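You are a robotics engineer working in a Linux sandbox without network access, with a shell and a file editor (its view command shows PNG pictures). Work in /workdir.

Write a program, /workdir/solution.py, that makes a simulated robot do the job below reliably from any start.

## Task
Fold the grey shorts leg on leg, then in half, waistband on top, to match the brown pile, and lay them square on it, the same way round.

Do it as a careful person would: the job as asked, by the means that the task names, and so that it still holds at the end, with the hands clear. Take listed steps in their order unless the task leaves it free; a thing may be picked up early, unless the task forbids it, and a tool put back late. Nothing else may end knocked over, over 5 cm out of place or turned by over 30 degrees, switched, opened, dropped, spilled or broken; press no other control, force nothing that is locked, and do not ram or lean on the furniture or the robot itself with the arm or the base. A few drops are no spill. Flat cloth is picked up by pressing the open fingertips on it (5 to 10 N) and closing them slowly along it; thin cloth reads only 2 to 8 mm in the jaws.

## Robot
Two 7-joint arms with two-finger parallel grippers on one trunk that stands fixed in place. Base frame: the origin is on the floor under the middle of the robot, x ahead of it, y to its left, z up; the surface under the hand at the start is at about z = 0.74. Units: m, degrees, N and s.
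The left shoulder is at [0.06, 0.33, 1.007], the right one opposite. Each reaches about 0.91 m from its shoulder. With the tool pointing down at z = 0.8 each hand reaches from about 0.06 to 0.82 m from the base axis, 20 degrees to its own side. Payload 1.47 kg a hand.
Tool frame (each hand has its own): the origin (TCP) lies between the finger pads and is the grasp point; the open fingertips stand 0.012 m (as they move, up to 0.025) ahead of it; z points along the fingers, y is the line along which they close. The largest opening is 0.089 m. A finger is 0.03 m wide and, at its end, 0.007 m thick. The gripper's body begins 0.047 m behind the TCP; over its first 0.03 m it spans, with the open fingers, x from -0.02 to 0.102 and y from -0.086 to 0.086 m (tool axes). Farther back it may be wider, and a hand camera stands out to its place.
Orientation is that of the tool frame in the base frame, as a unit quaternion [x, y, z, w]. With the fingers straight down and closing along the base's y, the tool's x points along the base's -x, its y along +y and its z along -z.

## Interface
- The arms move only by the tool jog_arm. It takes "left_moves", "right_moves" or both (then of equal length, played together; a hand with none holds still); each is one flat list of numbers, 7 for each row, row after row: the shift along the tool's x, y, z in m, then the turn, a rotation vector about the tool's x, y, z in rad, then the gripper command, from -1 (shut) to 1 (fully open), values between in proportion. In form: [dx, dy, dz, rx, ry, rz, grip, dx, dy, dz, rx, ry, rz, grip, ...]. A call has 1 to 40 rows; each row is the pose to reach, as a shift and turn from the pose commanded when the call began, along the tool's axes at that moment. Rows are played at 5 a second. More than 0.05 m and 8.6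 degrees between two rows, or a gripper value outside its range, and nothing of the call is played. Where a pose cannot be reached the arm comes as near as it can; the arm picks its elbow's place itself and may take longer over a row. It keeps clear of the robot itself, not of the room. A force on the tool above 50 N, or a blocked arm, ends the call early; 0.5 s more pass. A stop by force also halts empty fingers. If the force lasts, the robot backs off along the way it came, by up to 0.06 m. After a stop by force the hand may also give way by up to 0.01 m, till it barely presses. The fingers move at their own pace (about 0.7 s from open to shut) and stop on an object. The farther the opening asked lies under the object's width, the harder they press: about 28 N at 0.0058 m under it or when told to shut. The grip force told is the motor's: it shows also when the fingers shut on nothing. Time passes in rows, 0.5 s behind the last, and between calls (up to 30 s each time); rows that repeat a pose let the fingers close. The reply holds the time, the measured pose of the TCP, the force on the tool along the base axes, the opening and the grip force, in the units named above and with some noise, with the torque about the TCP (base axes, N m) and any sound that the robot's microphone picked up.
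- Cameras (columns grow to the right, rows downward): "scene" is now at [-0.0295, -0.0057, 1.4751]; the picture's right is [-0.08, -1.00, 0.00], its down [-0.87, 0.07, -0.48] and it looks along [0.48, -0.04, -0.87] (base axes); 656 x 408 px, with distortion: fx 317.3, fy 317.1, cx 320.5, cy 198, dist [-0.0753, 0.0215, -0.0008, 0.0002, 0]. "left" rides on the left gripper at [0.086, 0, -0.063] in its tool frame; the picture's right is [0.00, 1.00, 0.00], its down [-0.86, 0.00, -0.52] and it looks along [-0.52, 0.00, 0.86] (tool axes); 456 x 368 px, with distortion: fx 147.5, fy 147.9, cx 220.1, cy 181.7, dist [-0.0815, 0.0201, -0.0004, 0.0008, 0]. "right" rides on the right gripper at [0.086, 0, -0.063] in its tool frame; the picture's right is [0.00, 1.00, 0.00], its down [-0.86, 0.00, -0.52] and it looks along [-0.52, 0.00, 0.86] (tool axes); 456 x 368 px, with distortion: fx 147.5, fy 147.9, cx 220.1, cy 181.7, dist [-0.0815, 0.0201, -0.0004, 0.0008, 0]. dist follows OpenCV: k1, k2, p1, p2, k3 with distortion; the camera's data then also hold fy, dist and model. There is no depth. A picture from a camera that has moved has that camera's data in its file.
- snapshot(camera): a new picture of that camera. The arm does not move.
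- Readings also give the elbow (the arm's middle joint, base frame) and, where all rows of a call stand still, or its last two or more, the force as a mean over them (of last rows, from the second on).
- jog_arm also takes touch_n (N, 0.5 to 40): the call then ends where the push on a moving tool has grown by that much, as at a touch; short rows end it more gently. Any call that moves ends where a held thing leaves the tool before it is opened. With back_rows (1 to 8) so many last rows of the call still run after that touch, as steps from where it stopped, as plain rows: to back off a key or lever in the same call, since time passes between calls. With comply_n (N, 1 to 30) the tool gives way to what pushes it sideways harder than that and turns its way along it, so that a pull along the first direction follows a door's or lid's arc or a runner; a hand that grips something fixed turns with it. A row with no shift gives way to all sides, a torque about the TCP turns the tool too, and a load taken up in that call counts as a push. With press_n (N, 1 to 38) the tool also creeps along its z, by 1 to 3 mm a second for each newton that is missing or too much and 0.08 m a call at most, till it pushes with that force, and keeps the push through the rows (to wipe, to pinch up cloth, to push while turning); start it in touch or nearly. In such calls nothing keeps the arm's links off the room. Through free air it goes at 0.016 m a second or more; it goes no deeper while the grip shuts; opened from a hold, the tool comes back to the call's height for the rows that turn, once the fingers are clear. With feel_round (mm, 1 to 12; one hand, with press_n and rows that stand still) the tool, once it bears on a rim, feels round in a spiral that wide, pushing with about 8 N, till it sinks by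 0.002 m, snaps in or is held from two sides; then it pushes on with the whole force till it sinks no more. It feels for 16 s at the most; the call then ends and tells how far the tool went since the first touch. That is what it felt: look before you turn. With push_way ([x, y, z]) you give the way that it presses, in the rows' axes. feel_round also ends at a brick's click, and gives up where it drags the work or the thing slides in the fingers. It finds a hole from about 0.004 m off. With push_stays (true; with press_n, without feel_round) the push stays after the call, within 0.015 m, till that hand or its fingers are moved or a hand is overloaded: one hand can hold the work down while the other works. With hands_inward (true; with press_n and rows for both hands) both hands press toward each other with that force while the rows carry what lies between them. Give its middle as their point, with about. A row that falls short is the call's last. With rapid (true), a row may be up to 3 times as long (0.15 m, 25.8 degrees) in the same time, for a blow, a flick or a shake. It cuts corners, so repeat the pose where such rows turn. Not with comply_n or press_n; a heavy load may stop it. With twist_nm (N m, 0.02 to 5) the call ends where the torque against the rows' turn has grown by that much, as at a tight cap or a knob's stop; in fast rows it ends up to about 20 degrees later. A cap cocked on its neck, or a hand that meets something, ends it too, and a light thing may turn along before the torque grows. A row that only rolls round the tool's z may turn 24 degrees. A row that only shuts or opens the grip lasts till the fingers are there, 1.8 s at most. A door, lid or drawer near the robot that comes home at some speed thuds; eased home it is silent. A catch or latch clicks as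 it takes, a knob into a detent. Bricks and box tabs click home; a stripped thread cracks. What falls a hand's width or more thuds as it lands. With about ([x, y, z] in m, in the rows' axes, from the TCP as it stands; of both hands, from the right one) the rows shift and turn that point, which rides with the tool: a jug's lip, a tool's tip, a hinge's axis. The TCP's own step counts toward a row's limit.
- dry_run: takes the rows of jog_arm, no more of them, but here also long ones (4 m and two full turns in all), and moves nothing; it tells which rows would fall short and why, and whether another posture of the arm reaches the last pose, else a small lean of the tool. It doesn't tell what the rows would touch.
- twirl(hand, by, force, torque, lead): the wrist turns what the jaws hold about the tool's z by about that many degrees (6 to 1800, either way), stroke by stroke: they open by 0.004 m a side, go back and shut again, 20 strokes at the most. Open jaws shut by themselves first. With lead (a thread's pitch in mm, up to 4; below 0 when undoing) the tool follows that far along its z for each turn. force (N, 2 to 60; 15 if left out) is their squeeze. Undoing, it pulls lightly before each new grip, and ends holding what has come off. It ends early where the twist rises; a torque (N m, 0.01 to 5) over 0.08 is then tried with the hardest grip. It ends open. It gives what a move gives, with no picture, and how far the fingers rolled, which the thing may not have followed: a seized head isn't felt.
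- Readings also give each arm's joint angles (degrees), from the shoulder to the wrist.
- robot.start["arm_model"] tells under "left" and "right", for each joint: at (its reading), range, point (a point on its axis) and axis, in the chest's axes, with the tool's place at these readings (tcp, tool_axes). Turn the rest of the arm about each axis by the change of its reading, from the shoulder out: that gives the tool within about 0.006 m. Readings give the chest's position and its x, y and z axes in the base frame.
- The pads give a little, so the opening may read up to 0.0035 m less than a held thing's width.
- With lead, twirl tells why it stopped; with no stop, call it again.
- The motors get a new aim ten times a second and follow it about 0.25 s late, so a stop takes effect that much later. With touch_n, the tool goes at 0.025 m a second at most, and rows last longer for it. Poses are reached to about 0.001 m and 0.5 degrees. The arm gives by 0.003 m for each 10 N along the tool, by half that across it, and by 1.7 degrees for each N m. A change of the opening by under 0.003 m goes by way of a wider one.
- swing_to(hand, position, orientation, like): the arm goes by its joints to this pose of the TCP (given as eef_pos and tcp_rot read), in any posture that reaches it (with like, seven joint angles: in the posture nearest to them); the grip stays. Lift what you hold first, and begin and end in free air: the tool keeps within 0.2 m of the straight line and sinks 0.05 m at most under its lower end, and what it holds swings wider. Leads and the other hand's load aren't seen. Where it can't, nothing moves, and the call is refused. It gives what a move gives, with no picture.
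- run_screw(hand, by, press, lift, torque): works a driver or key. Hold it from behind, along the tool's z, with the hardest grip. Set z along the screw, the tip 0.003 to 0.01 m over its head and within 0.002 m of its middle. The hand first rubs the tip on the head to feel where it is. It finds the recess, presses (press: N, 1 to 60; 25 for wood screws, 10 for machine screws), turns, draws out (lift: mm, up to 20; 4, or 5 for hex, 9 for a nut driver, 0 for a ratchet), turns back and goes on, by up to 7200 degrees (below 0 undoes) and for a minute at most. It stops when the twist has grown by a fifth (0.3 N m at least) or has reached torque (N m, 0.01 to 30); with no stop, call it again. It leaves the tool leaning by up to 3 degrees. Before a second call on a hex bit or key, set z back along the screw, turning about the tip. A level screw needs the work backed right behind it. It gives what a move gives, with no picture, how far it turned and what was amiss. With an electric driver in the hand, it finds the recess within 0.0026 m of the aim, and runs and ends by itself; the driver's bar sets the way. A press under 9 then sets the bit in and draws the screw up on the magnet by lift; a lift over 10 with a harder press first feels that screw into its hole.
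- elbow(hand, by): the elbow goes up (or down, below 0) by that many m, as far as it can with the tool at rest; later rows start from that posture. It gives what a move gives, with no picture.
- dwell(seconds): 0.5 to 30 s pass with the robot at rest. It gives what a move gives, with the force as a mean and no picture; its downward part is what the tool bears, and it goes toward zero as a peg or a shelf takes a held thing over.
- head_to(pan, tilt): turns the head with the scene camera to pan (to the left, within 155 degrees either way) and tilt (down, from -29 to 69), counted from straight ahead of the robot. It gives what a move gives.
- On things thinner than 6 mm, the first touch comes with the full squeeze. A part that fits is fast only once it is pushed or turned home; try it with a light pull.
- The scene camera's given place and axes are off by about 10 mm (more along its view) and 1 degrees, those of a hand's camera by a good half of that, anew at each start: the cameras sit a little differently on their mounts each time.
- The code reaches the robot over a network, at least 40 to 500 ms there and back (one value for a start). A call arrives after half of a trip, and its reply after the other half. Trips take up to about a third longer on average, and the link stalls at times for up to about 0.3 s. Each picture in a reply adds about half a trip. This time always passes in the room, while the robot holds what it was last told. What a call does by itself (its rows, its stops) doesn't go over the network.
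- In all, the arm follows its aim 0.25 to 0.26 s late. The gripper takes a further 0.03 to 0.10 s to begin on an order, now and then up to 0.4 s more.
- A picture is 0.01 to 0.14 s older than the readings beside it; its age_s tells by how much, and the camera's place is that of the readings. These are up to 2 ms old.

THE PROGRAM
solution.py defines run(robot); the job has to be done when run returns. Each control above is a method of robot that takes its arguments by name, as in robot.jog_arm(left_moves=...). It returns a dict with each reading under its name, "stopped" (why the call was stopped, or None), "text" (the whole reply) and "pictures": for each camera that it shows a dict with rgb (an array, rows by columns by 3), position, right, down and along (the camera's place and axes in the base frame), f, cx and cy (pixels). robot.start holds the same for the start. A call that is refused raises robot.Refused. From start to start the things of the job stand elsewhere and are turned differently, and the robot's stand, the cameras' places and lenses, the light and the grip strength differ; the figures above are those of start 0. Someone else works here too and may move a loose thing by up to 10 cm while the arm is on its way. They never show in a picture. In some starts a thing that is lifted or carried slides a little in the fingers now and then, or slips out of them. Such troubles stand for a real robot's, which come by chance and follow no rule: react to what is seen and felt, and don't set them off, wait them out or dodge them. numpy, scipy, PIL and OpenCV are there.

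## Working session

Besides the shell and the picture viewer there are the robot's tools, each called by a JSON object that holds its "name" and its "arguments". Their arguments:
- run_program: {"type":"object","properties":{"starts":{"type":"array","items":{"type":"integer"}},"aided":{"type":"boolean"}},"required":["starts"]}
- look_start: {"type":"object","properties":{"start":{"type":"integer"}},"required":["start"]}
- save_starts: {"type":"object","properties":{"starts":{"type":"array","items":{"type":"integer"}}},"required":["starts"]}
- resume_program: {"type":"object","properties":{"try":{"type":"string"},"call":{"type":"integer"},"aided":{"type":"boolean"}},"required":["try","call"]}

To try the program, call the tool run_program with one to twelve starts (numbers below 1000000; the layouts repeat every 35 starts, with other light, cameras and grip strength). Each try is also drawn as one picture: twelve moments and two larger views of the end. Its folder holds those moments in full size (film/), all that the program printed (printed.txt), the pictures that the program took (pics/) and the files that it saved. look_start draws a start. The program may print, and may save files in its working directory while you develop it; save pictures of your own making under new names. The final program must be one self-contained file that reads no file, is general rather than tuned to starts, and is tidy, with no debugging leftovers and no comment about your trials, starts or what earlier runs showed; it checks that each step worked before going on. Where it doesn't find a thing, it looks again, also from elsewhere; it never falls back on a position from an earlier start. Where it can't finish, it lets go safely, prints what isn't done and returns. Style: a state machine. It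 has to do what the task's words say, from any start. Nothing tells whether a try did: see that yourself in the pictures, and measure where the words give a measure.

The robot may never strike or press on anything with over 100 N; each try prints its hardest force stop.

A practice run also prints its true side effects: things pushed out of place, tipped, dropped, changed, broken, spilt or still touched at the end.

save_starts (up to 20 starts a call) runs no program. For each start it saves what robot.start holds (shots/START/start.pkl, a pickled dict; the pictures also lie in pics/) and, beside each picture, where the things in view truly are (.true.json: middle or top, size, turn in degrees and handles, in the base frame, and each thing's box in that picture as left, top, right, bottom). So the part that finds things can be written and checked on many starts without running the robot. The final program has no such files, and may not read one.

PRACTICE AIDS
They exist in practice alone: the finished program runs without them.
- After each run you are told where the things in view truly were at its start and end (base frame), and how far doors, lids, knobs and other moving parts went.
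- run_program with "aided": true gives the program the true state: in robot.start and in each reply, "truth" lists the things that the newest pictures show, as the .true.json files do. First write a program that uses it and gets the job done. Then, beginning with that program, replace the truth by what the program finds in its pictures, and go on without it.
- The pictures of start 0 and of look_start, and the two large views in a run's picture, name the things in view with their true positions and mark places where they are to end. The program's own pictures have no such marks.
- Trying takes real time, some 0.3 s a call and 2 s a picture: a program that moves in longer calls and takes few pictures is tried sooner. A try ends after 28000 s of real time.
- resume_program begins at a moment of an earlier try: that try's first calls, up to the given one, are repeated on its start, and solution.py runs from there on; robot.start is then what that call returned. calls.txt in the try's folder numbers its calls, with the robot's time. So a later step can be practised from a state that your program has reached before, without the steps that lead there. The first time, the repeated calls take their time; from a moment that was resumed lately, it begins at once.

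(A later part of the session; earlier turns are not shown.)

View /workdir/out/o.png

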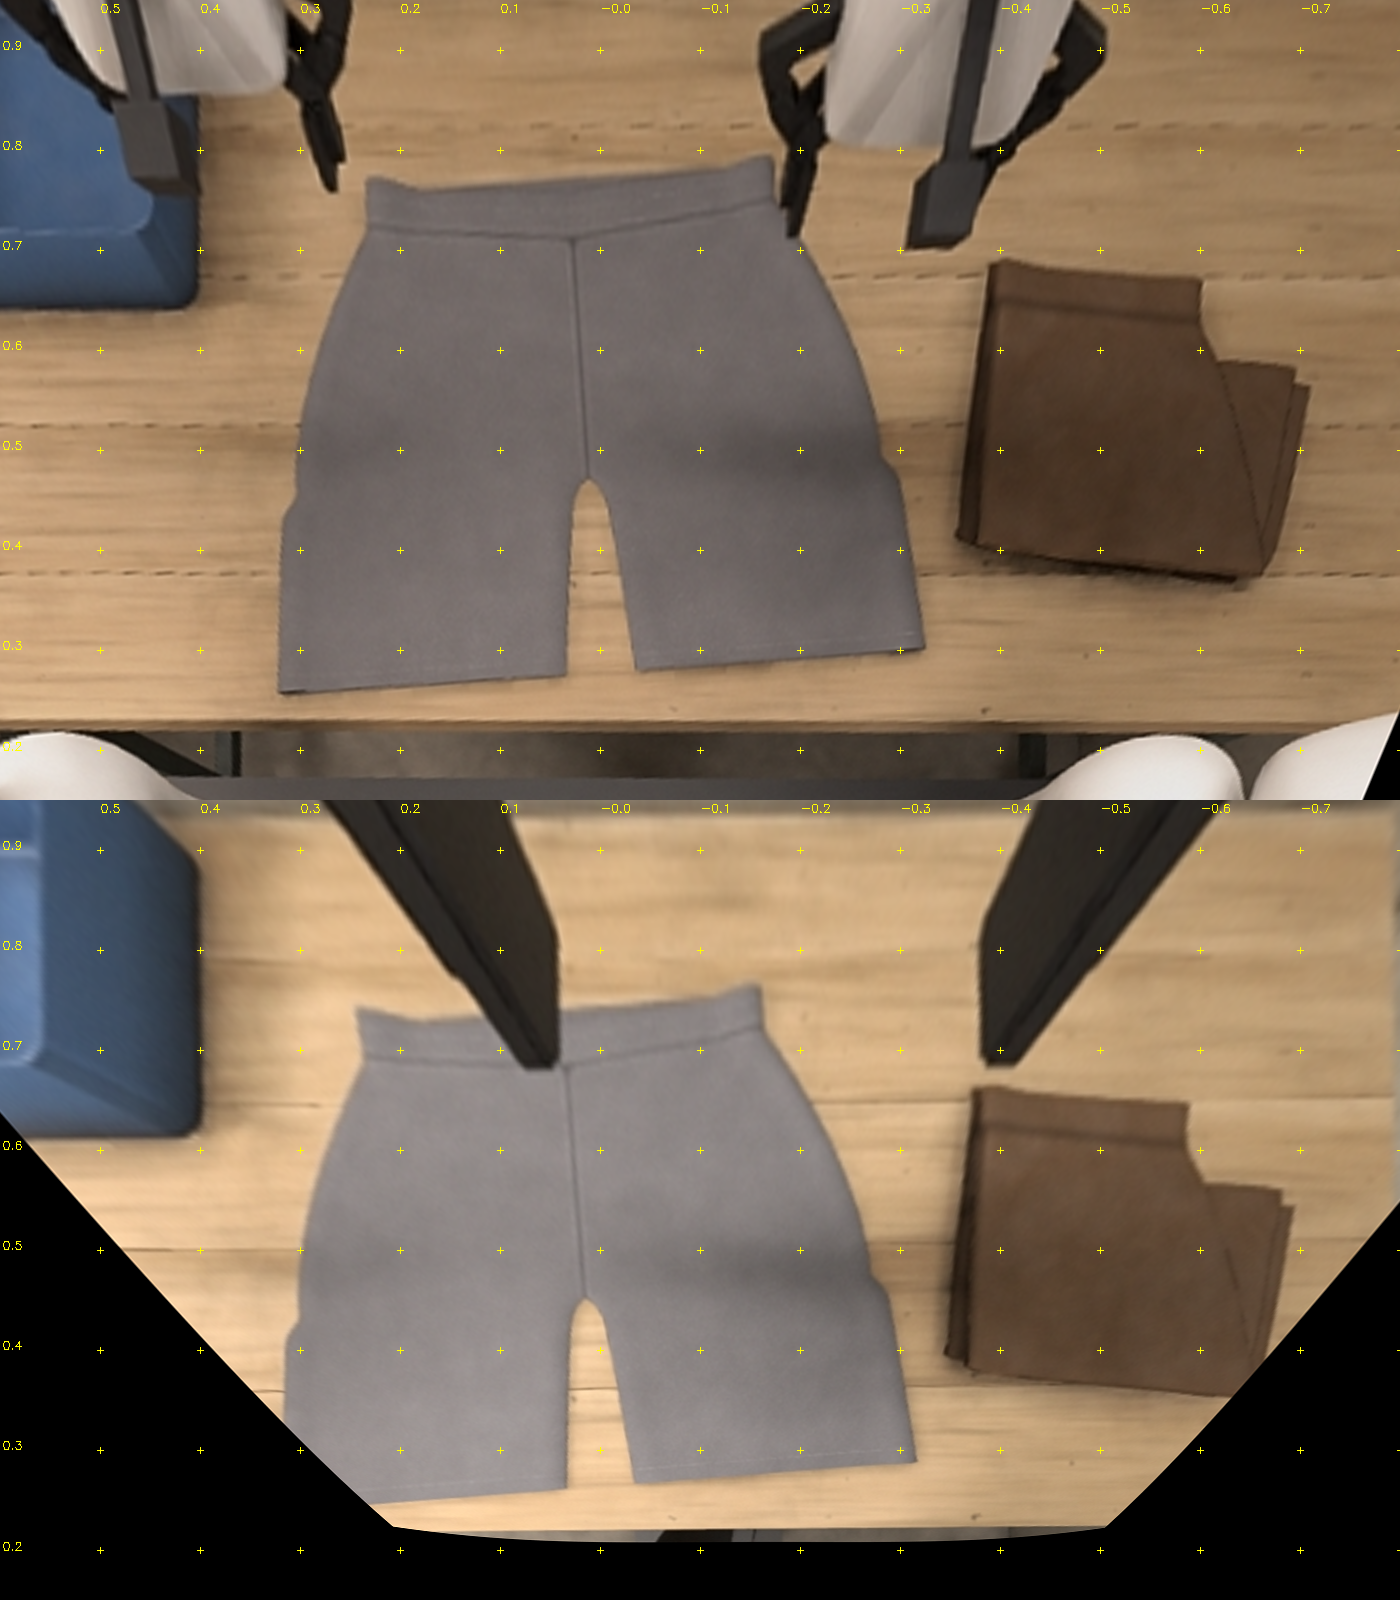

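View /workdir/out/m2.png

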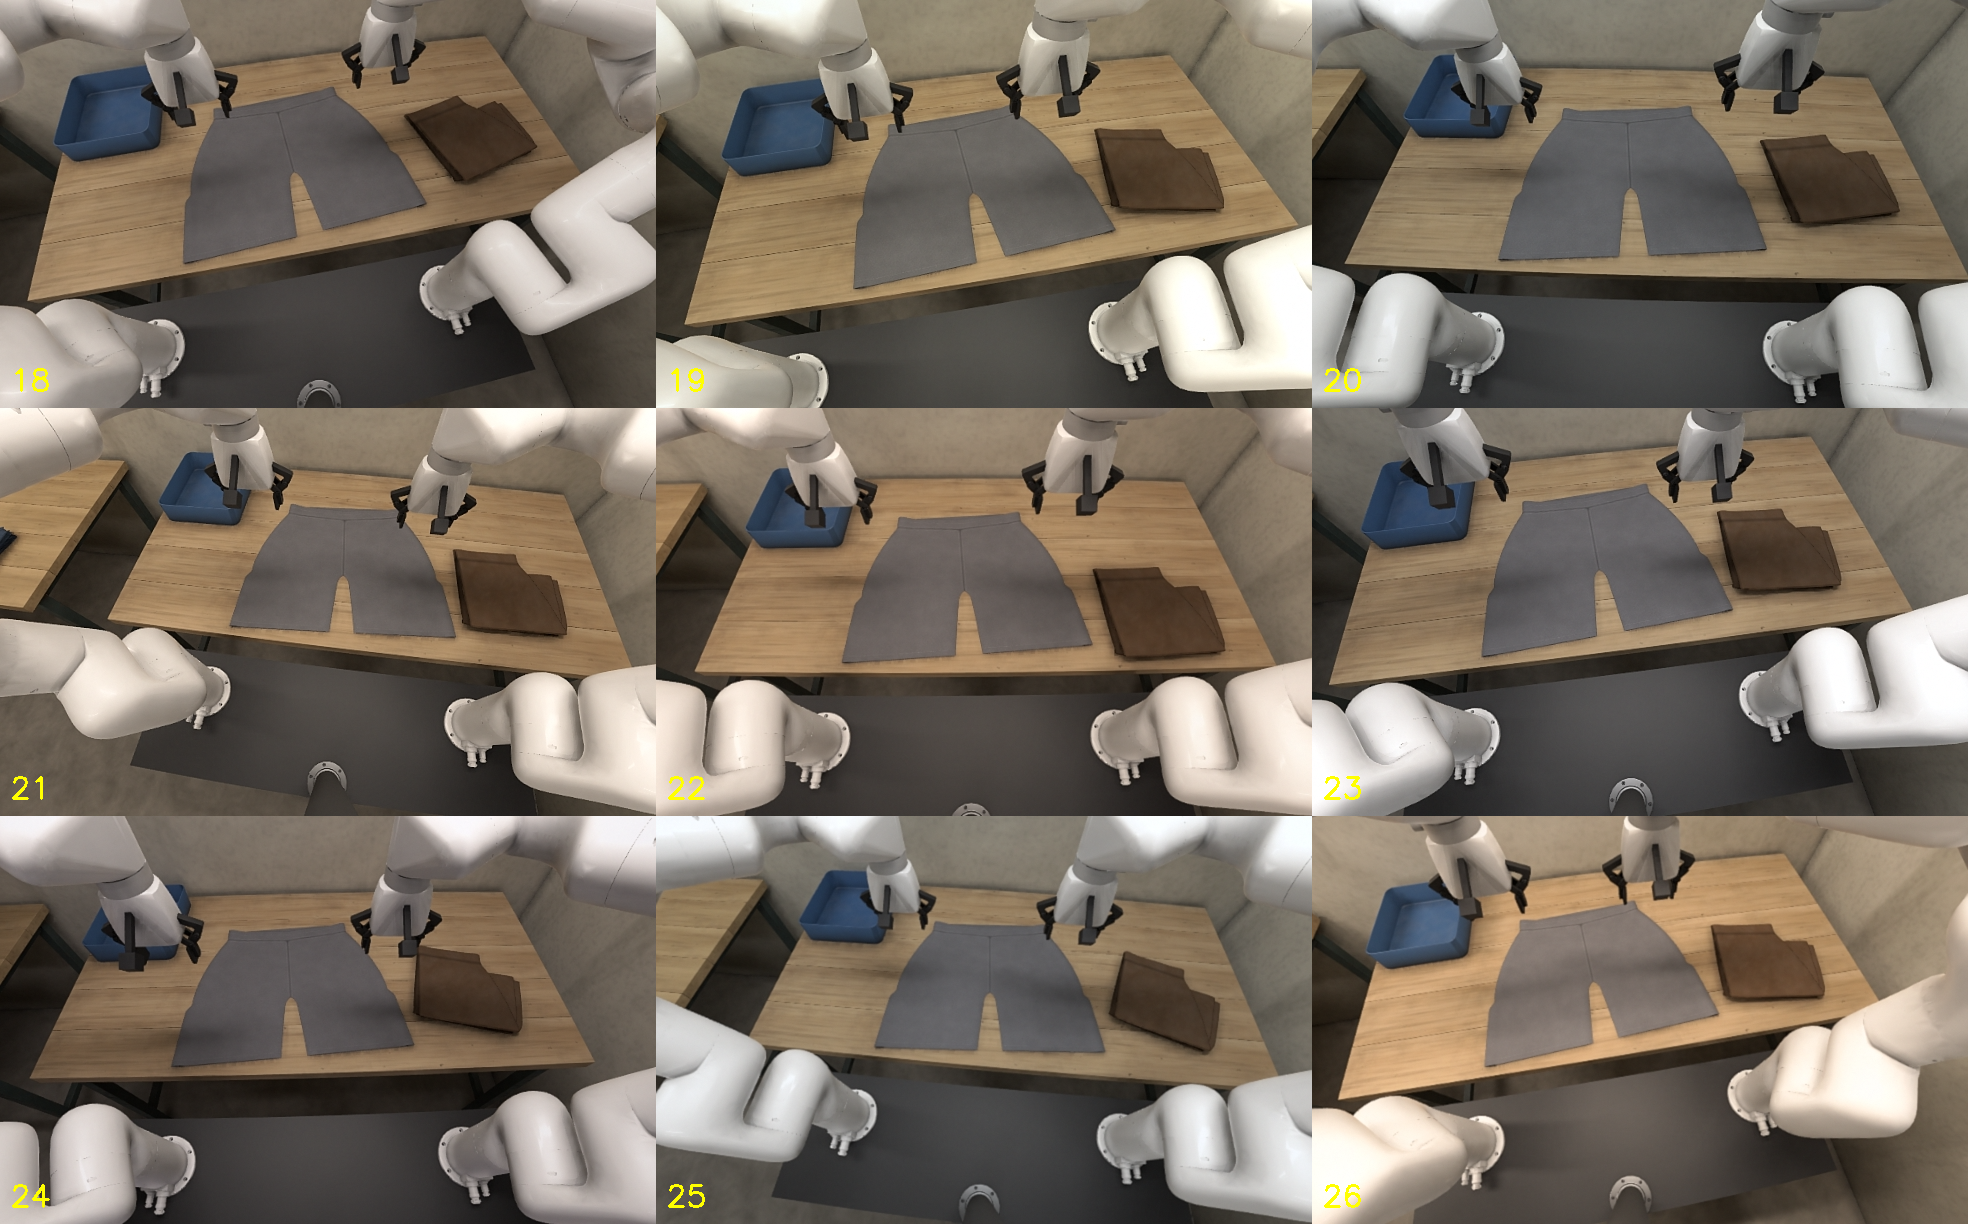

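View /workdir/out/m3.png

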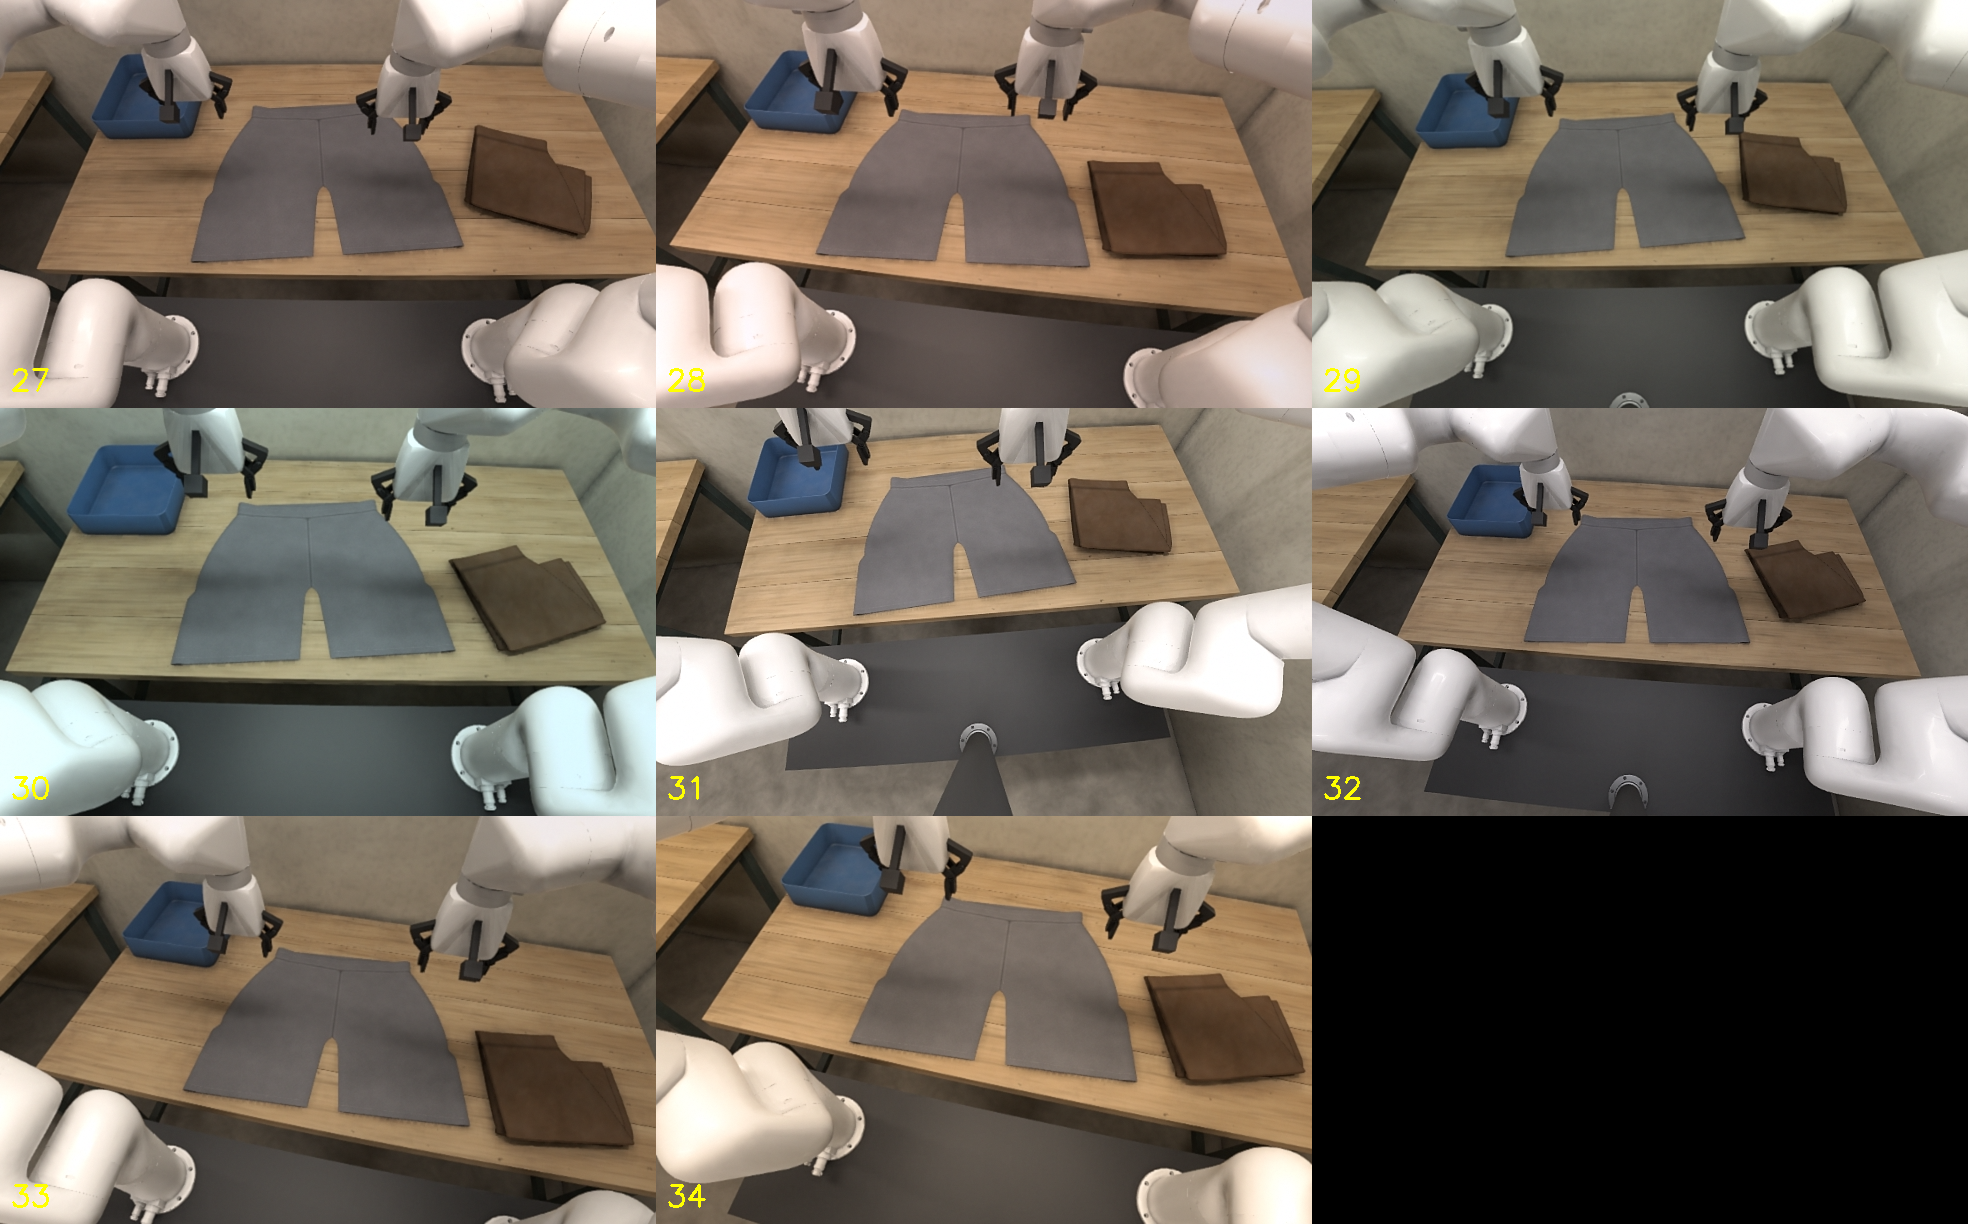

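```bash
cd /workdir; cat > dev/lib0.py <<'E'
import numpy as np, cv2, time
from scipy.spatial.transform import Rotation as Rot, Slerp
HANDS=('left','right')
DOWN=Rot.from_quat([0,1,0,0])
def ori(yaw=0,lean=0,lean_dir=0):
    """fingers down, turned by yaw about z; then leaned so the fingers point toward lean_dir"""
    a=np.radians(lean_dir)
    ax=np.array([np.sin(a),-np.cos(a),0])
    return Rot.from_rotvec(ax*np.radians(lean))*Rot.from_euler('z',yaw,degrees=True)*DOWN
class Bot:
    def __init__(s,robot):
        s.r=robot; s.st=robot.start
        s.grip={h:float(np.clip(s.st[h+'_opening']/0.089*2-1,-1,1)) for h in HANDS}
        for h in HANDS:
            if s.grip[h]<-0.7: s.grip[h]=-1
    def pos(s,h): return np.array(s.st[h+'_eef_pos'])
    def rot(s,h): return Rot.from_quat(s.st[h+'_tcp_rot'])
    def show(s,tag=''):
        st=s.st
        print(tag,'t',st['t'],'stopped',st['stopped'])
        for h in HANDS: print('   ',h,st[h+'_eef_pos'],'F',st[h+'_contact_force'],'open',st[h+'_opening'],st[h+'_finger_force'],'q',st[h+'_joint angles'])
    def truth(s):
        t=s.st.get('truth')
        if t:
            if isinstance(t,dict): t=t.get('things',t)
            for x in t:
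                if 'grey' in x['name']: print('   truth',{k:v for k,v in x.items() if k not in('box','name')})
    def rows(s,paths,**kw):
        """paths: hand -> list of (pos,rot,grip), equal lengths"""
        n=len(next(iter(paths.values())))
        for a in range(0,n,40):
            args={}
            for h,p in paths.items():
                p0,r0=s.pos(h),s.rot(h); out=[]
                for (q,r,g) in p[a:a+40]:
                    out+=list(r0.inv().apply(np.asarray(q)-p0))+list((r0.inv()*r).as_rotvec())+[g]
                    s.grip[h]=g
                args[h+'_moves']=[float(v) for v in out]
            s.st=s.r.jog_arm(**args,**kw)
            if s.st['stopped']:
                print('STOP',s.st['stopped']); break
        return s.st
    def path(s,ways,step=0.04,astep=7,hold=0,**kw):
        """ways: hand -> list of (pos,rot or None,grip or None) waypoints, equal lengths"""
        cur={h:(s.pos(h),s.rot(h),s.grip[h]) for h in ways}
        out={h:[] for h in ways}
        for i in range(len(next(iter(ways.values())))):
            nxt={}
            n=1
            for h in ways:
                q,r,g=ways[h][i]
                q=cur[h][0] if q is None else np.asarray(q,float); r=cur[h][1] if r is None else r; g=cur[h][2] if g is None else g
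                nxt[h]=(q,r,g)
                n=max(n,int(np.ceil(np.linalg.norm(q-cur[h][0])/step-1e-6)),int(np.ceil(np.degrees((cur[h][1].inv()*r).magnitude())/astep-1e-6)))
            for h in ways:
                (q0,r0,g0),(q,r,g)=cur[h],nxt[h]
                rv=(r0.inv()*r).as_rotvec()
                for k in range(1,n+1):
                    f=k/n; out[h].append((q0+(q-q0)*f,r0*Rot.from_rotvec(rv*f),g0+(g-g0)*f))
            cur=nxt
        for h in ways: out[h]+=[out[h][-1]]*hold
        return s.rows(out,**kw)
    def go(s,step=0.04,astep=7,hold=0,left=None,right=None,**kw):
        w={}
        if left is not None: w['left']=[left]
        if right is not None: w['right']=[right]
        return s.path(w,step,astep,hold,**kw)
    def snap(s,c):
        s.st=s.r.snapshot(camera=c); return s.st['pictures'][c]
def G(w): return float(np.clip(w/0.089*2-1,-1,1))
E
cat > dev/e1.py <<'E'
def run(robot):
    b=Bot(robot)
    t0=time.time()
    b.go(left=([0.45,0.27,0.80],ori(4),G(0.06)),right=([0.4,-0.35,1.0],ori(0),1))
    b.show('above'); print(b.st['text']); print(b.st['pictures'].keys(), time.time()-t0)
    b.go(left=([0.45,0.27,0.74],ori(4),None),step=0.01,touch_n=3)
    b.show('touch'); print(b.st['text'], time.time()-t0)
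    p,r=b.pos('left'),b.rot('left')
    b.rows({'left':[(p,r,G(0.06))]*4+[(p,r,G(w)) for w in np.linspace(0.06,0,12)]+[(p,r,-1)]*3},press_n=7)
    b.show('pinch'); print(b.st['text'], time.time()-t0)
    b.snap('left')
    b.go(left=(b.pos('left')+[0,-0.02,0.08],None,None),step=0.02)
    b.show('lift'); b.snap('scene'); b.truth(); b.snap('left')
    c=np.array([0.467,0.016,0]); u=np.array([-np.sin(np.radians(4)),np.cos(np.radians(4)),0])
    W=[(c+u*0.255*np.cos(a)+[0,0,0.775+0.19*np.sin(a)],None,None) for a in np.radians([30,50,70,90])]
    b.path({'left':W},step=0.03); b.show('top'); b.snap('scene'); b.truth(); b.snap('right')
    W=[(c+u*0.255*np.cos(a)+[0,0,0.78+0.19*np.sin(a)],None,None) for a in np.radians([110,130,150,170,180])]
    b.path({'left':W,'right':[([0.35,-0.5,1.05],None,None)]*5},step=0.03); b.show('down'); b.snap('scene'); b.truth(); b.snap('left')
    b.go(left=(None,None,G(0.05)),hold=3)
    b.go(left=(b.pos('left')+[0,0,0.15],None,None))
    b.go(left=([0.4,0.4,1.05],None,None))
    b.snap('scene'); b.truth(); print(time.time()-t0)
E
cat dev/lib0.py dev/e1.py > solution.py
```

```text
(no output)
```

{"name": "run_program", "arguments": {"starts": [4], "aided": true}}

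```text
start 4: the program crashed; ended at 9 s after 4 calls; force stops 0; side effects: work shorts is still touched; picture: runs/004_start4/film.png
truly, at the start (base frame, m): grey work shorts middle [0.503, 0.02, 0.743], its own corners (two of the hem, then the upper outer ends) [[0.244, 0.32, 0.746], [0.288, -0.313, 0.746], [0.758, -0.161, 0.747], [0.73, 0.231, 0.751]], the middle of its top edge [0.744, 0.037, 0.742], 100% lying open; folded brown shorts middle [0.496, -0.514, 0.764], turned -95.0 degrees; folded brown shorts middle [0.502, -0.508, 0.748], turned -98.0 degrees
truly, at the end (base frame, m): grey work shorts middle [0.501, 0.038, 0.743], its own corners (two of the hem, then the upper outer ends) [[0.262, 0.339, 0.742], [0.291, -0.296, 0.745], [0.75, -0.145, 0.745], [0.729, 0.249, 0.75]], the middle of its top edge [0.74, 0.053, 0.742], 98% lying open; folded brown shorts middle [0.496, -0.514, 0.764], turned -95.0 degrees; folded brown shorts middle [0.502, -0.508, 0.748], turned -98.0 degrees; blue wash basket middle [0.76, 0.53, 0.78], turned -90.0 degrees
oint angles: [33.5, 10.9, -23.4, 144.5, 10.3, 25.7, -175.0]
left_elbow: [0.157, 0.2892, 1.2853]
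right_eef_pos: [0.399, -0.3499, 0.9999]
right_tcp_rot: [0.0, 1.0, 0.0, 0.0]
right_contact_force: [-0.2, 0.8, -0.5]
right_ft_torque: [0.0, 0.02, 0.01]
right_opening: 0.0889
right_finger_force: 0.1
right_joint angles: [62.0, -46.6, -49.5, 134.5, -34.0, 81.6, -151.3]
right_elbow: [0.0052, -0.5141, 1.2355]
left joints allow a turn about the tool's z of: [0.0, -360.0]
chest position: [-0.0001, 0.0001, 1.007]
chest axes: [[1.0, 0.0, 0.0], [0.0, 1.0, 0.0], [0.0, 0.0, 1.0]]
head pan, tilt: [4.9, 61.3]
stopped in row 5 (left hand): the force on the tool changed by as much as was asked; the commanded pose now lies on the row's line, as far along as the tool got 6.714983940124512
pinch t 9.0 stopped None
    left [0.452, 0.2682, 0.7688] F [-0.5, -0.7, 6.9] open 0.0072 25.8 q [33.5, 10.0, -23.5, 144.6, 9.6, 26.1, -174.1]
    right [0.3989, -0.35, 1.0] F [-0.5, 0.1, -0.4] open 0.0889 0.0 q [62.0, -46.6, -49.5, 134.5, -34.0, 81.6, -151.3]
t: 9.0
left_eef_pos: [0.452, 0.2682, 0.7688]
left_tcp_rot: [-0.036, 0.999, -0.003, 0.004]
left_contact_force: [-0.5, -0.7, 6.9]
left_mean force: [-0.11, -0.86, 7.71]
left_ft_torque: [0.09, 0.03, 0.01]
left_opening: 0.0072
left_finger_force: 25.8
left_joint angles: [33.5, 10.0, -23.5, 144.6, 9.6, 26.1, -174.1]
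left_elbow: [0.1545, 0.2934, 1.2863]
right_eef_pos: [0.3989, -0.35, 1.0]
right_tcp_rot: [0.0, 1.0, 0.0, 0.0]
right_contact_force: [-0.5, 0.1, -0.4]
right_mean force: [-0.14, 0.0, 0.03]
right_ft_torque: [0.01, -0.01, 0.0]
right_opening: 0.0889
right_finger_force: 0.0
right_joint angles: [62.0, -46.6, -49.5, 134.5, -34.0, 81.6, -151.3]
right_elbow: [0.0052, -0.5141, 1.2355]
left joints allow a turn about the tool's z of: [0.0, -360.0]
chest position: [-0.0002, 0.0, 1.007]
chest axes: [[1.0, 0.0, 0.0001], [0.0, 1.0, 0.0001], [-0.0001, -0.0001, 1.0]]
head pan, tilt: [4.9, 61.3] 35.53412890434265
Traceback (most recent call last):
  File "solution.py", line 82, in run
    b.go(left=(b.pos('left')+[0,-0.02,0.08],None,None),step=0.02)
               ~~~~~^^^^^^^^
  File "solution.py", line 16, in pos
    def pos(s,h): return np.array(s.st[h+'_eef_pos'])
                                  ~~~~^^^^^^^^^^^^^^
KeyError: 'left_eef_pos'
```

```bash
cd /workdir; ls -R runs/004_start4; cat runs/004_start4/calls.txt; head -60 runs/004_start4/printed.txt
```

```text
runs/004_start4:
calls.txt
film
film.png
pics
printed.txt
solution.py

runs/004_start4/film:
00_0s.png
01_0s.png
02_0s.png
03_9s.png
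04_9s.png
05_9s.png
06_9s.png
07_9s.png
08_9s.png
09_9s.png
10_9s.png
11_9s.png

runs/004_start4/pics:
000_left.json
000_left.png
000_right.json
000_right.png
000_scene.json
000_scene.png
005_left.json
005_left.png
1 1.9 s jog_arm
2 4.4 s jog_arm
3 9.0 s jog_arm
4 9.1 s snapshot
above t 1.9 stopped None
    left [0.4511, 0.2704, 0.8012] F [0.5, -0.1, -0.9] open 0.0598 0.0 q [66.5, 7.0, -56.8, 143.8, 10.4, 33.0, -175.1]
    right [0.3986, -0.3504, 0.9996] F [-0.4, 0.3, -0.4] open 0.0889 0.0 q [61.9, -46.7, -49.6, 134.6, -34.0, 81.6, -151.4]
t: 1.9
left_eef_pos: [0.4511, 0.2704, 0.8012]
left_tcp_rot: [-0.033, 0.999, 0.002, -0.001]
left_contact_force: [0.5, -0.1, -0.9]
left_ft_torque: [0.01, -0.01, -0.03]
left_opening: 0.0598
left_finger_force: 0.0
left_joint angles: [66.5, 7.0, -56.8, 143.8, 10.4, 33.0, -175.1]
left_elbow: [0.1245, 0.2912, 1.2952]
right_eef_pos: [0.3986, -0.3504, 0.9996]
right_tcp_rot: [-0.001, 1.0, 0.001, 0.0]
right_contact_force: [-0.4, 0.3, -0.4]
right_ft_torque: [0.0, 0.01, 0.0]
right_opening: 0.0889
right_finger_force: 0.0
right_joint angles: [61.9, -46.7, -49.6, 134.6, -34.0, 81.6, -151.4]
right_elbow: [0.005, -0.517, 1.2333]
left joints allow a turn about the tool's z of: [0.0, -360.0]
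right joints allow a turn about the tool's z of: [360.0, -70.0]
chest position: [-0.0002, 0.0, 1.007]
chest axes: [[1.0, 0.0, 0.0001], [0.0, 1.0, 0.0001], [-0.0001, -0.0001, 1.0]]
head pan, tilt: [4.9, 61.3]
dict_keys([]) 1.375392198562622
STOP stopped in row 5 (left hand): the force on the tool changed by as much as was asked; the commanded pose now lies on the row's line, as far along as the tool got
touch t 4.4 stopped stopped in row 5 (left hand): the force on the tool changed by as much as was asked; the commanded pose now lies on the row's line, as far along as the tool got
    left [0.451, 0.2691, 0.7636] F [0.1, 0.6, 0.9] open 0.0598 0.3 q [33.5, 10.9, -23.4, 144.5, 10.3, 25.7, -175.0]
    right [0.399, -0.3499, 0.9999] F [-0.2, 0.8, -0.5] open 0.0889 0.1 q [62.0, -46.6, -49.5, 134.5, -34.0, 81.6, -151.3]
t: 4.4
left_eef_pos: [0.451, 0.2691, 0.7636]
left_tcp_rot: [-0.033, 0.999, -0.002, 0.0]
left_contact_force: [0.1, 0.6, 0.9]
left_ft_torque: [-0.06, -0.03, 0.0]
left_opening: 0.0598
left_finger_force: 0.3
left_joint angles: [33.5, 10.9, -23.4, 144.5, 10.3, 25.7, -175.0]
left_elbow: [0.157, 0.2892, 1.2853]
right_eef_pos: [0.399, -0.3499, 0.9999]
right_tcp_rot: [0.0, 1.0, 0.0, 0.0]
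right_contact_force: [-0.2, 0.8, -0.5]
right_ft_torque: [0.0, 0.02, 0.01]
right_opening: 0.0889
right_finger_force: 0.1
right_joint angles: [62.0, -46.6, -49.5, 134.5, -34.0, 81.6, -151.3]
right_elbow: [0.0052, -0.5141, 1.2355]
left joints allow a turn about the tool's z of: [0.0, -360.0]
chest position: [-0.0001, 0.0001, 1.007]
chest axes: [[1.0, 0.0, 0.0], [0.0, 1.0, 0.0], [0.0, 0.0, 1.0]]
head pan, tilt: [4.9, 61.3]
stopped in row 5 (left hand): the force on the tool changed by as much as was asked; the commanded pose now lies on the row's line, as far along as the tool got 6.714983940124512
pinch t 9.0 stopped None
    left [0.452, 0.2682, 0.7688] F [-0.5, -0.7, 6.9] open 0.0072 25.8 q [33.5, 10.0, -23.5, 144.6, 9.6, 26.1, -174.1]
    right [0.3989, -0.35, 1.0] F [-0.5, 0.1, -0.4] open 0.0889 0.0 q [62.0, -46.6, -49.5, 134.5, -34.0, 81.6, -151.3]
t: 9.0
left_eef_pos: [0.452, 0.2682, 0.7688]
left_tcp_rot: [-0.036, 0.999, -0.003, 0.004]
left_contact_force: [-0.5, -0.7, 6.9]
left_mean force: [-0.11, -0.86, 7.71]
```

View /workdir/runs/004_start4/film.png

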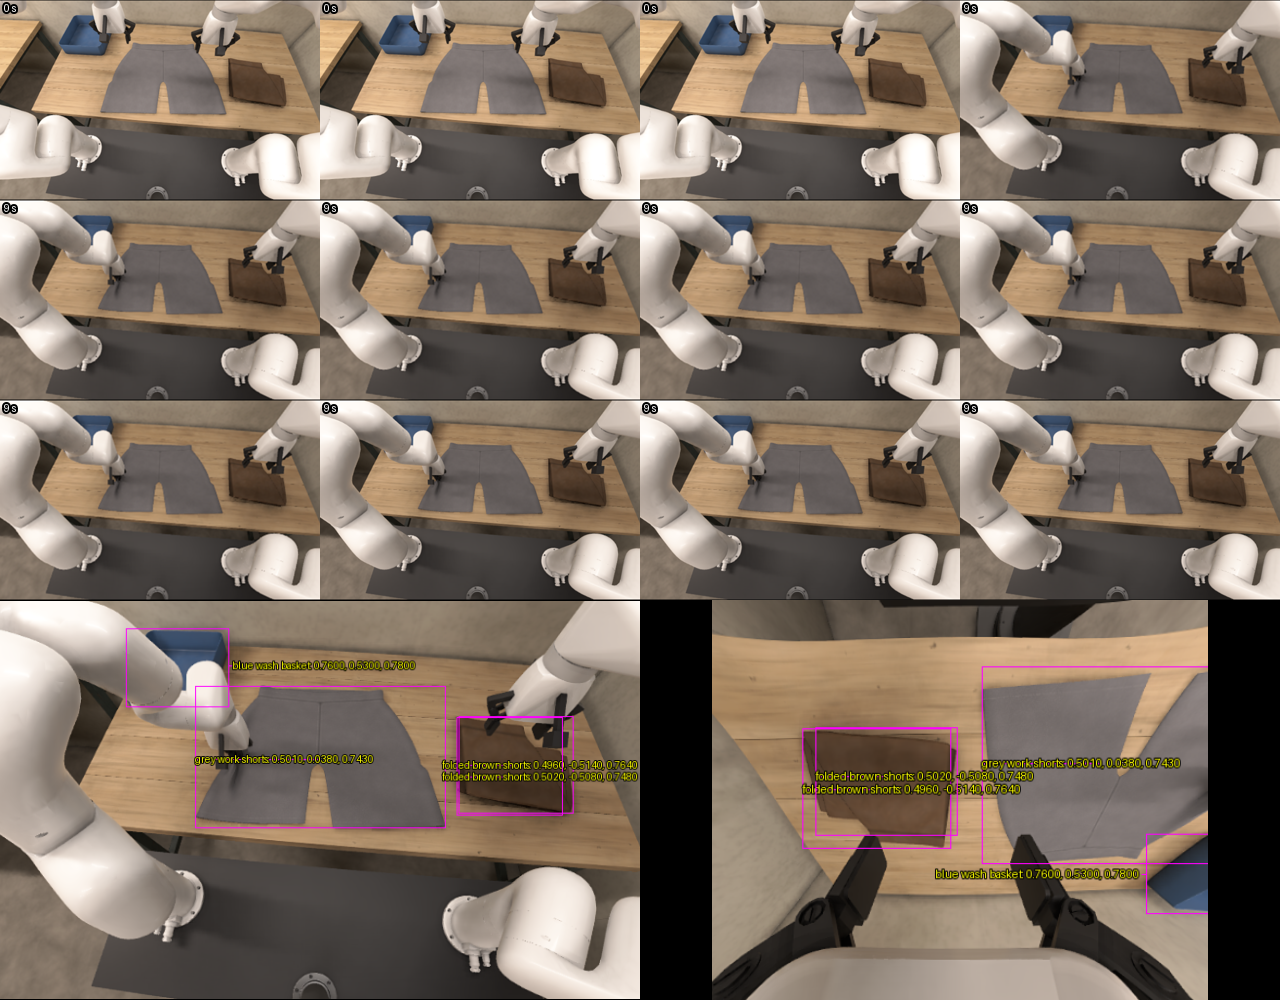

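```bash
cd /workdir; python3 - <<'E'
s=open('dev/lib0.py').read()
s=s.replace("s.st=s.r.snapshot(camera=c); return s.st['pictures'][c]","o=s.r.snapshot(camera=c); s.tr=o.get('truth'); return o['pictures'][c]")
s=s.replace("t=s.st.get('truth')","t=getattr(s,'tr',None)")
open('dev/lib0.py','w').write(s)
E
cat dev/lib0.py dev/e1.py > solution.py
```

```text
(no output)
```

{"name": "run_program", "arguments": {"starts": [4], "aided": true}}

```text
start 4: the program ran to its end; ended at 27 s after 17 calls; force stops 0; side effects: none; picture: runs/005_start4/film.png
truly, at the start (base frame, m): grey work shorts middle [0.503, 0.02, 0.743], its own corners (two of the hem, then the upper outer ends) [[0.244, 0.32, 0.746], [0.288, -0.313, 0.746], [0.758, -0.161, 0.747], [0.73, 0.231, 0.751]], the middle of its top edge [0.744, 0.037, 0.742], 100% lying open; folded brown shorts middle [0.496, -0.514, 0.764], turned -95.0 degrees; folded brown shorts middle [0.502, -0.508, 0.748], turned -98.0 degrees
truly, at the end (base frame, m): grey work shorts middle [0.508, -0.11, 0.749], its own corners (two of the hem, then the upper outer ends) [[0.436, -0.095, 0.76], [0.291, -0.295, 0.744], [0.753, -0.133, 0.745], [0.542, -0.002, 0.764]], the middle of its top edge [0.726, 0.0, 0.775], 47% lying open; folded brown shorts middle [0.496, -0.514, 0.764], turned -95.0 degrees; folded brown shorts middle [0.502, -0.508, 0.748], turned -98.0 degrees
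_opening: 0.0889
right_finger_force: 0.0
right_joint angles: [62.0, -46.6, -49.5, 134.5, -34.0, 81.6, -151.3]
right_elbow: [0.0052, -0.5141, 1.2355]
left joints allow a turn about the tool's z of: [0.0, -360.0]
chest position: [-0.0002, 0.0, 1.007]
chest axes: [[1.0, 0.0, 0.0001], [0.0, 1.0, 0.0001], [-0.0001, -0.0001, 1.0]]
head pan, tilt: [4.9, 61.3] 37.380117416381836
lift t 10.8 stopped None
    left [0.4506, 0.2487, 0.8446] F [-0.4, -0.6, 0.1] open 0.0052 19.3 q [35.3, -2.4, -23.7, 141.8, -1.1, 40.2, -163.4]
    right [0.3991, -0.3499, 0.9999] F [-0.9, -0.6, 0.1] open 0.0889 0.1 q [62.0, -46.6, -49.5, 134.5, -34.0, 81.6, -151.3]
   truth {'centre': [0.501, 0.04, 0.752], 'corners': [[0.323, 0.348, 0.742], [0.291, -0.295, 0.744], [0.752, -0.136, 0.745], [0.713, 0.257, 0.753]], 'top_z': 0.844, 'own_corners': [[0.323, 0.348, 0.742], [0.291, -0.295, 0.744], [0.752, -0.136, 0.745], [0.713, 0.257, 0.753]], 'lies_open': 0.93, 'neck': [0.735, 0.063, 0.742]}
top t 13.9 stopped None
    left [0.4652, 0.0159, 0.9634] F [-0.6, 0.1, -1.4] open 0.0052 19.4 q [45.6, 8.2, -8.4, 107.7, 1.4, 63.8, -139.1]
    right [0.3991, -0.3497, 1.0] F [-0.4, -0.3, -1.1] open 0.0889 0.0 q [62.0, -46.6, -49.5, 134.5, -34.0, 81.6, -151.3]
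   truth {'centre': [0.505, -0.027, 0.781], 'corners': [[0.264, -0.013, 0.742], [0.291, -0.295, 0.744], [0.753, -0.133, 0.745], [0.695, 0.103, 0.743]], 'top_z': 0.963, 'own_corners': [[0.439, 0.089, 0.797], [0.291, -0.295, 0.744], [0.753, -0.133, 0.745], [0.555, 0.132, 0.747]], 'lies_open': 0.59, 'neck': [0.728, 0.065, 0.742]}
down t 18.2 stopped None
    left [0.4849, -0.2394, 0.7798] F [0.5, 0.1, 2.6] open 0.0052 19.9 q [54.5, 64.5, -2.7, 48.1, 2.7, 67.1, -123.6]
    right [0.3502, -0.4993, 1.0505] F [-0.2, -0.6, 0.5] open 0.0889 0.1 q [50.9, -59.2, -49.3, 125.8, -41.2, 98.9, -167.6]
   truth {'centre': [0.508, -0.11, 0.749], 'corners': [[0.265, -0.012, 0.745], [0.291, -0.295, 0.744], [0.753, -0.133, 0.745], [0.734, 0.023, 0.758]], 'top_z': 0.785, 'own_corners': [[0.439, -0.094, 0.761], [0.291, -0.295, 0.744], [0.753, -0.133, 0.745], [0.542, -0.003, 0.765]], 'lies_open': 0.46, 'neck': [0.726, -0.001, 0.776]}
   truth {'centre': [0.508, -0.11, 0.749], 'corners': [[0.265, -0.012, 0.745], [0.291, -0.295, 0.744], [0.753, -0.133, 0.745], [0.734, 0.024, 0.757]], 'top_z': 0.789, 'own_corners': [[0.436, -0.095, 0.76], [0.291, -0.295, 0.744], [0.753, -0.133, 0.745], [0.542, -0.002, 0.764]], 'lies_open': 0.47, 'neck': [0.726, 0.0, 0.775]}
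129.30196690559387
```

```bash
cd /workdir; ls runs/005_start4/pics; cat > dev/sheet.py <<'E'
import sys,glob,cv2,numpy as np,os
# sheet.py out cols files...
out,cols=sys.argv[1],int(sys.argv[2]); ims=[]
for f in sys.argv[3:]:
    im=cv2.imread(f); h=408; 
    c=np.zeros((408,656,3),np.uint8); k=min(408/im.shape[0],656/im.shape[1]); im=cv2.resize(im,None,fx=k,fy=k); c[:im.shape[0],:im.shape[1]]=im
    cv2.putText(c,os.path.basename(f),(5,400),0,0.6,(0,255,255),1); ims.append(c)
while len(ims)%cols: ims.append(np.zeros_like(ims[0]))
cv2.imwrite(out,np.vstack([np.hstack(ims[i:i+cols]) for i in range(0,len(ims),cols)]))
E
python3 dev/sheet.py out/s.png 3 $(ls runs/005_start4/pics/*.png | grep -v 000_)
```

```text
000_left.json
000_left.png
000_right.json
000_right.png
000_scene.json
000_scene.png
005_left.json
005_left.png
007_scene.json
007_scene.png
008_left.json
008_left.png
010_scene.json
010_scene.png
011_right.json
011_right.png
013_scene.json
013_scene.png
014_left.json
014_left.png
019_scene.json
019_scene.png
```

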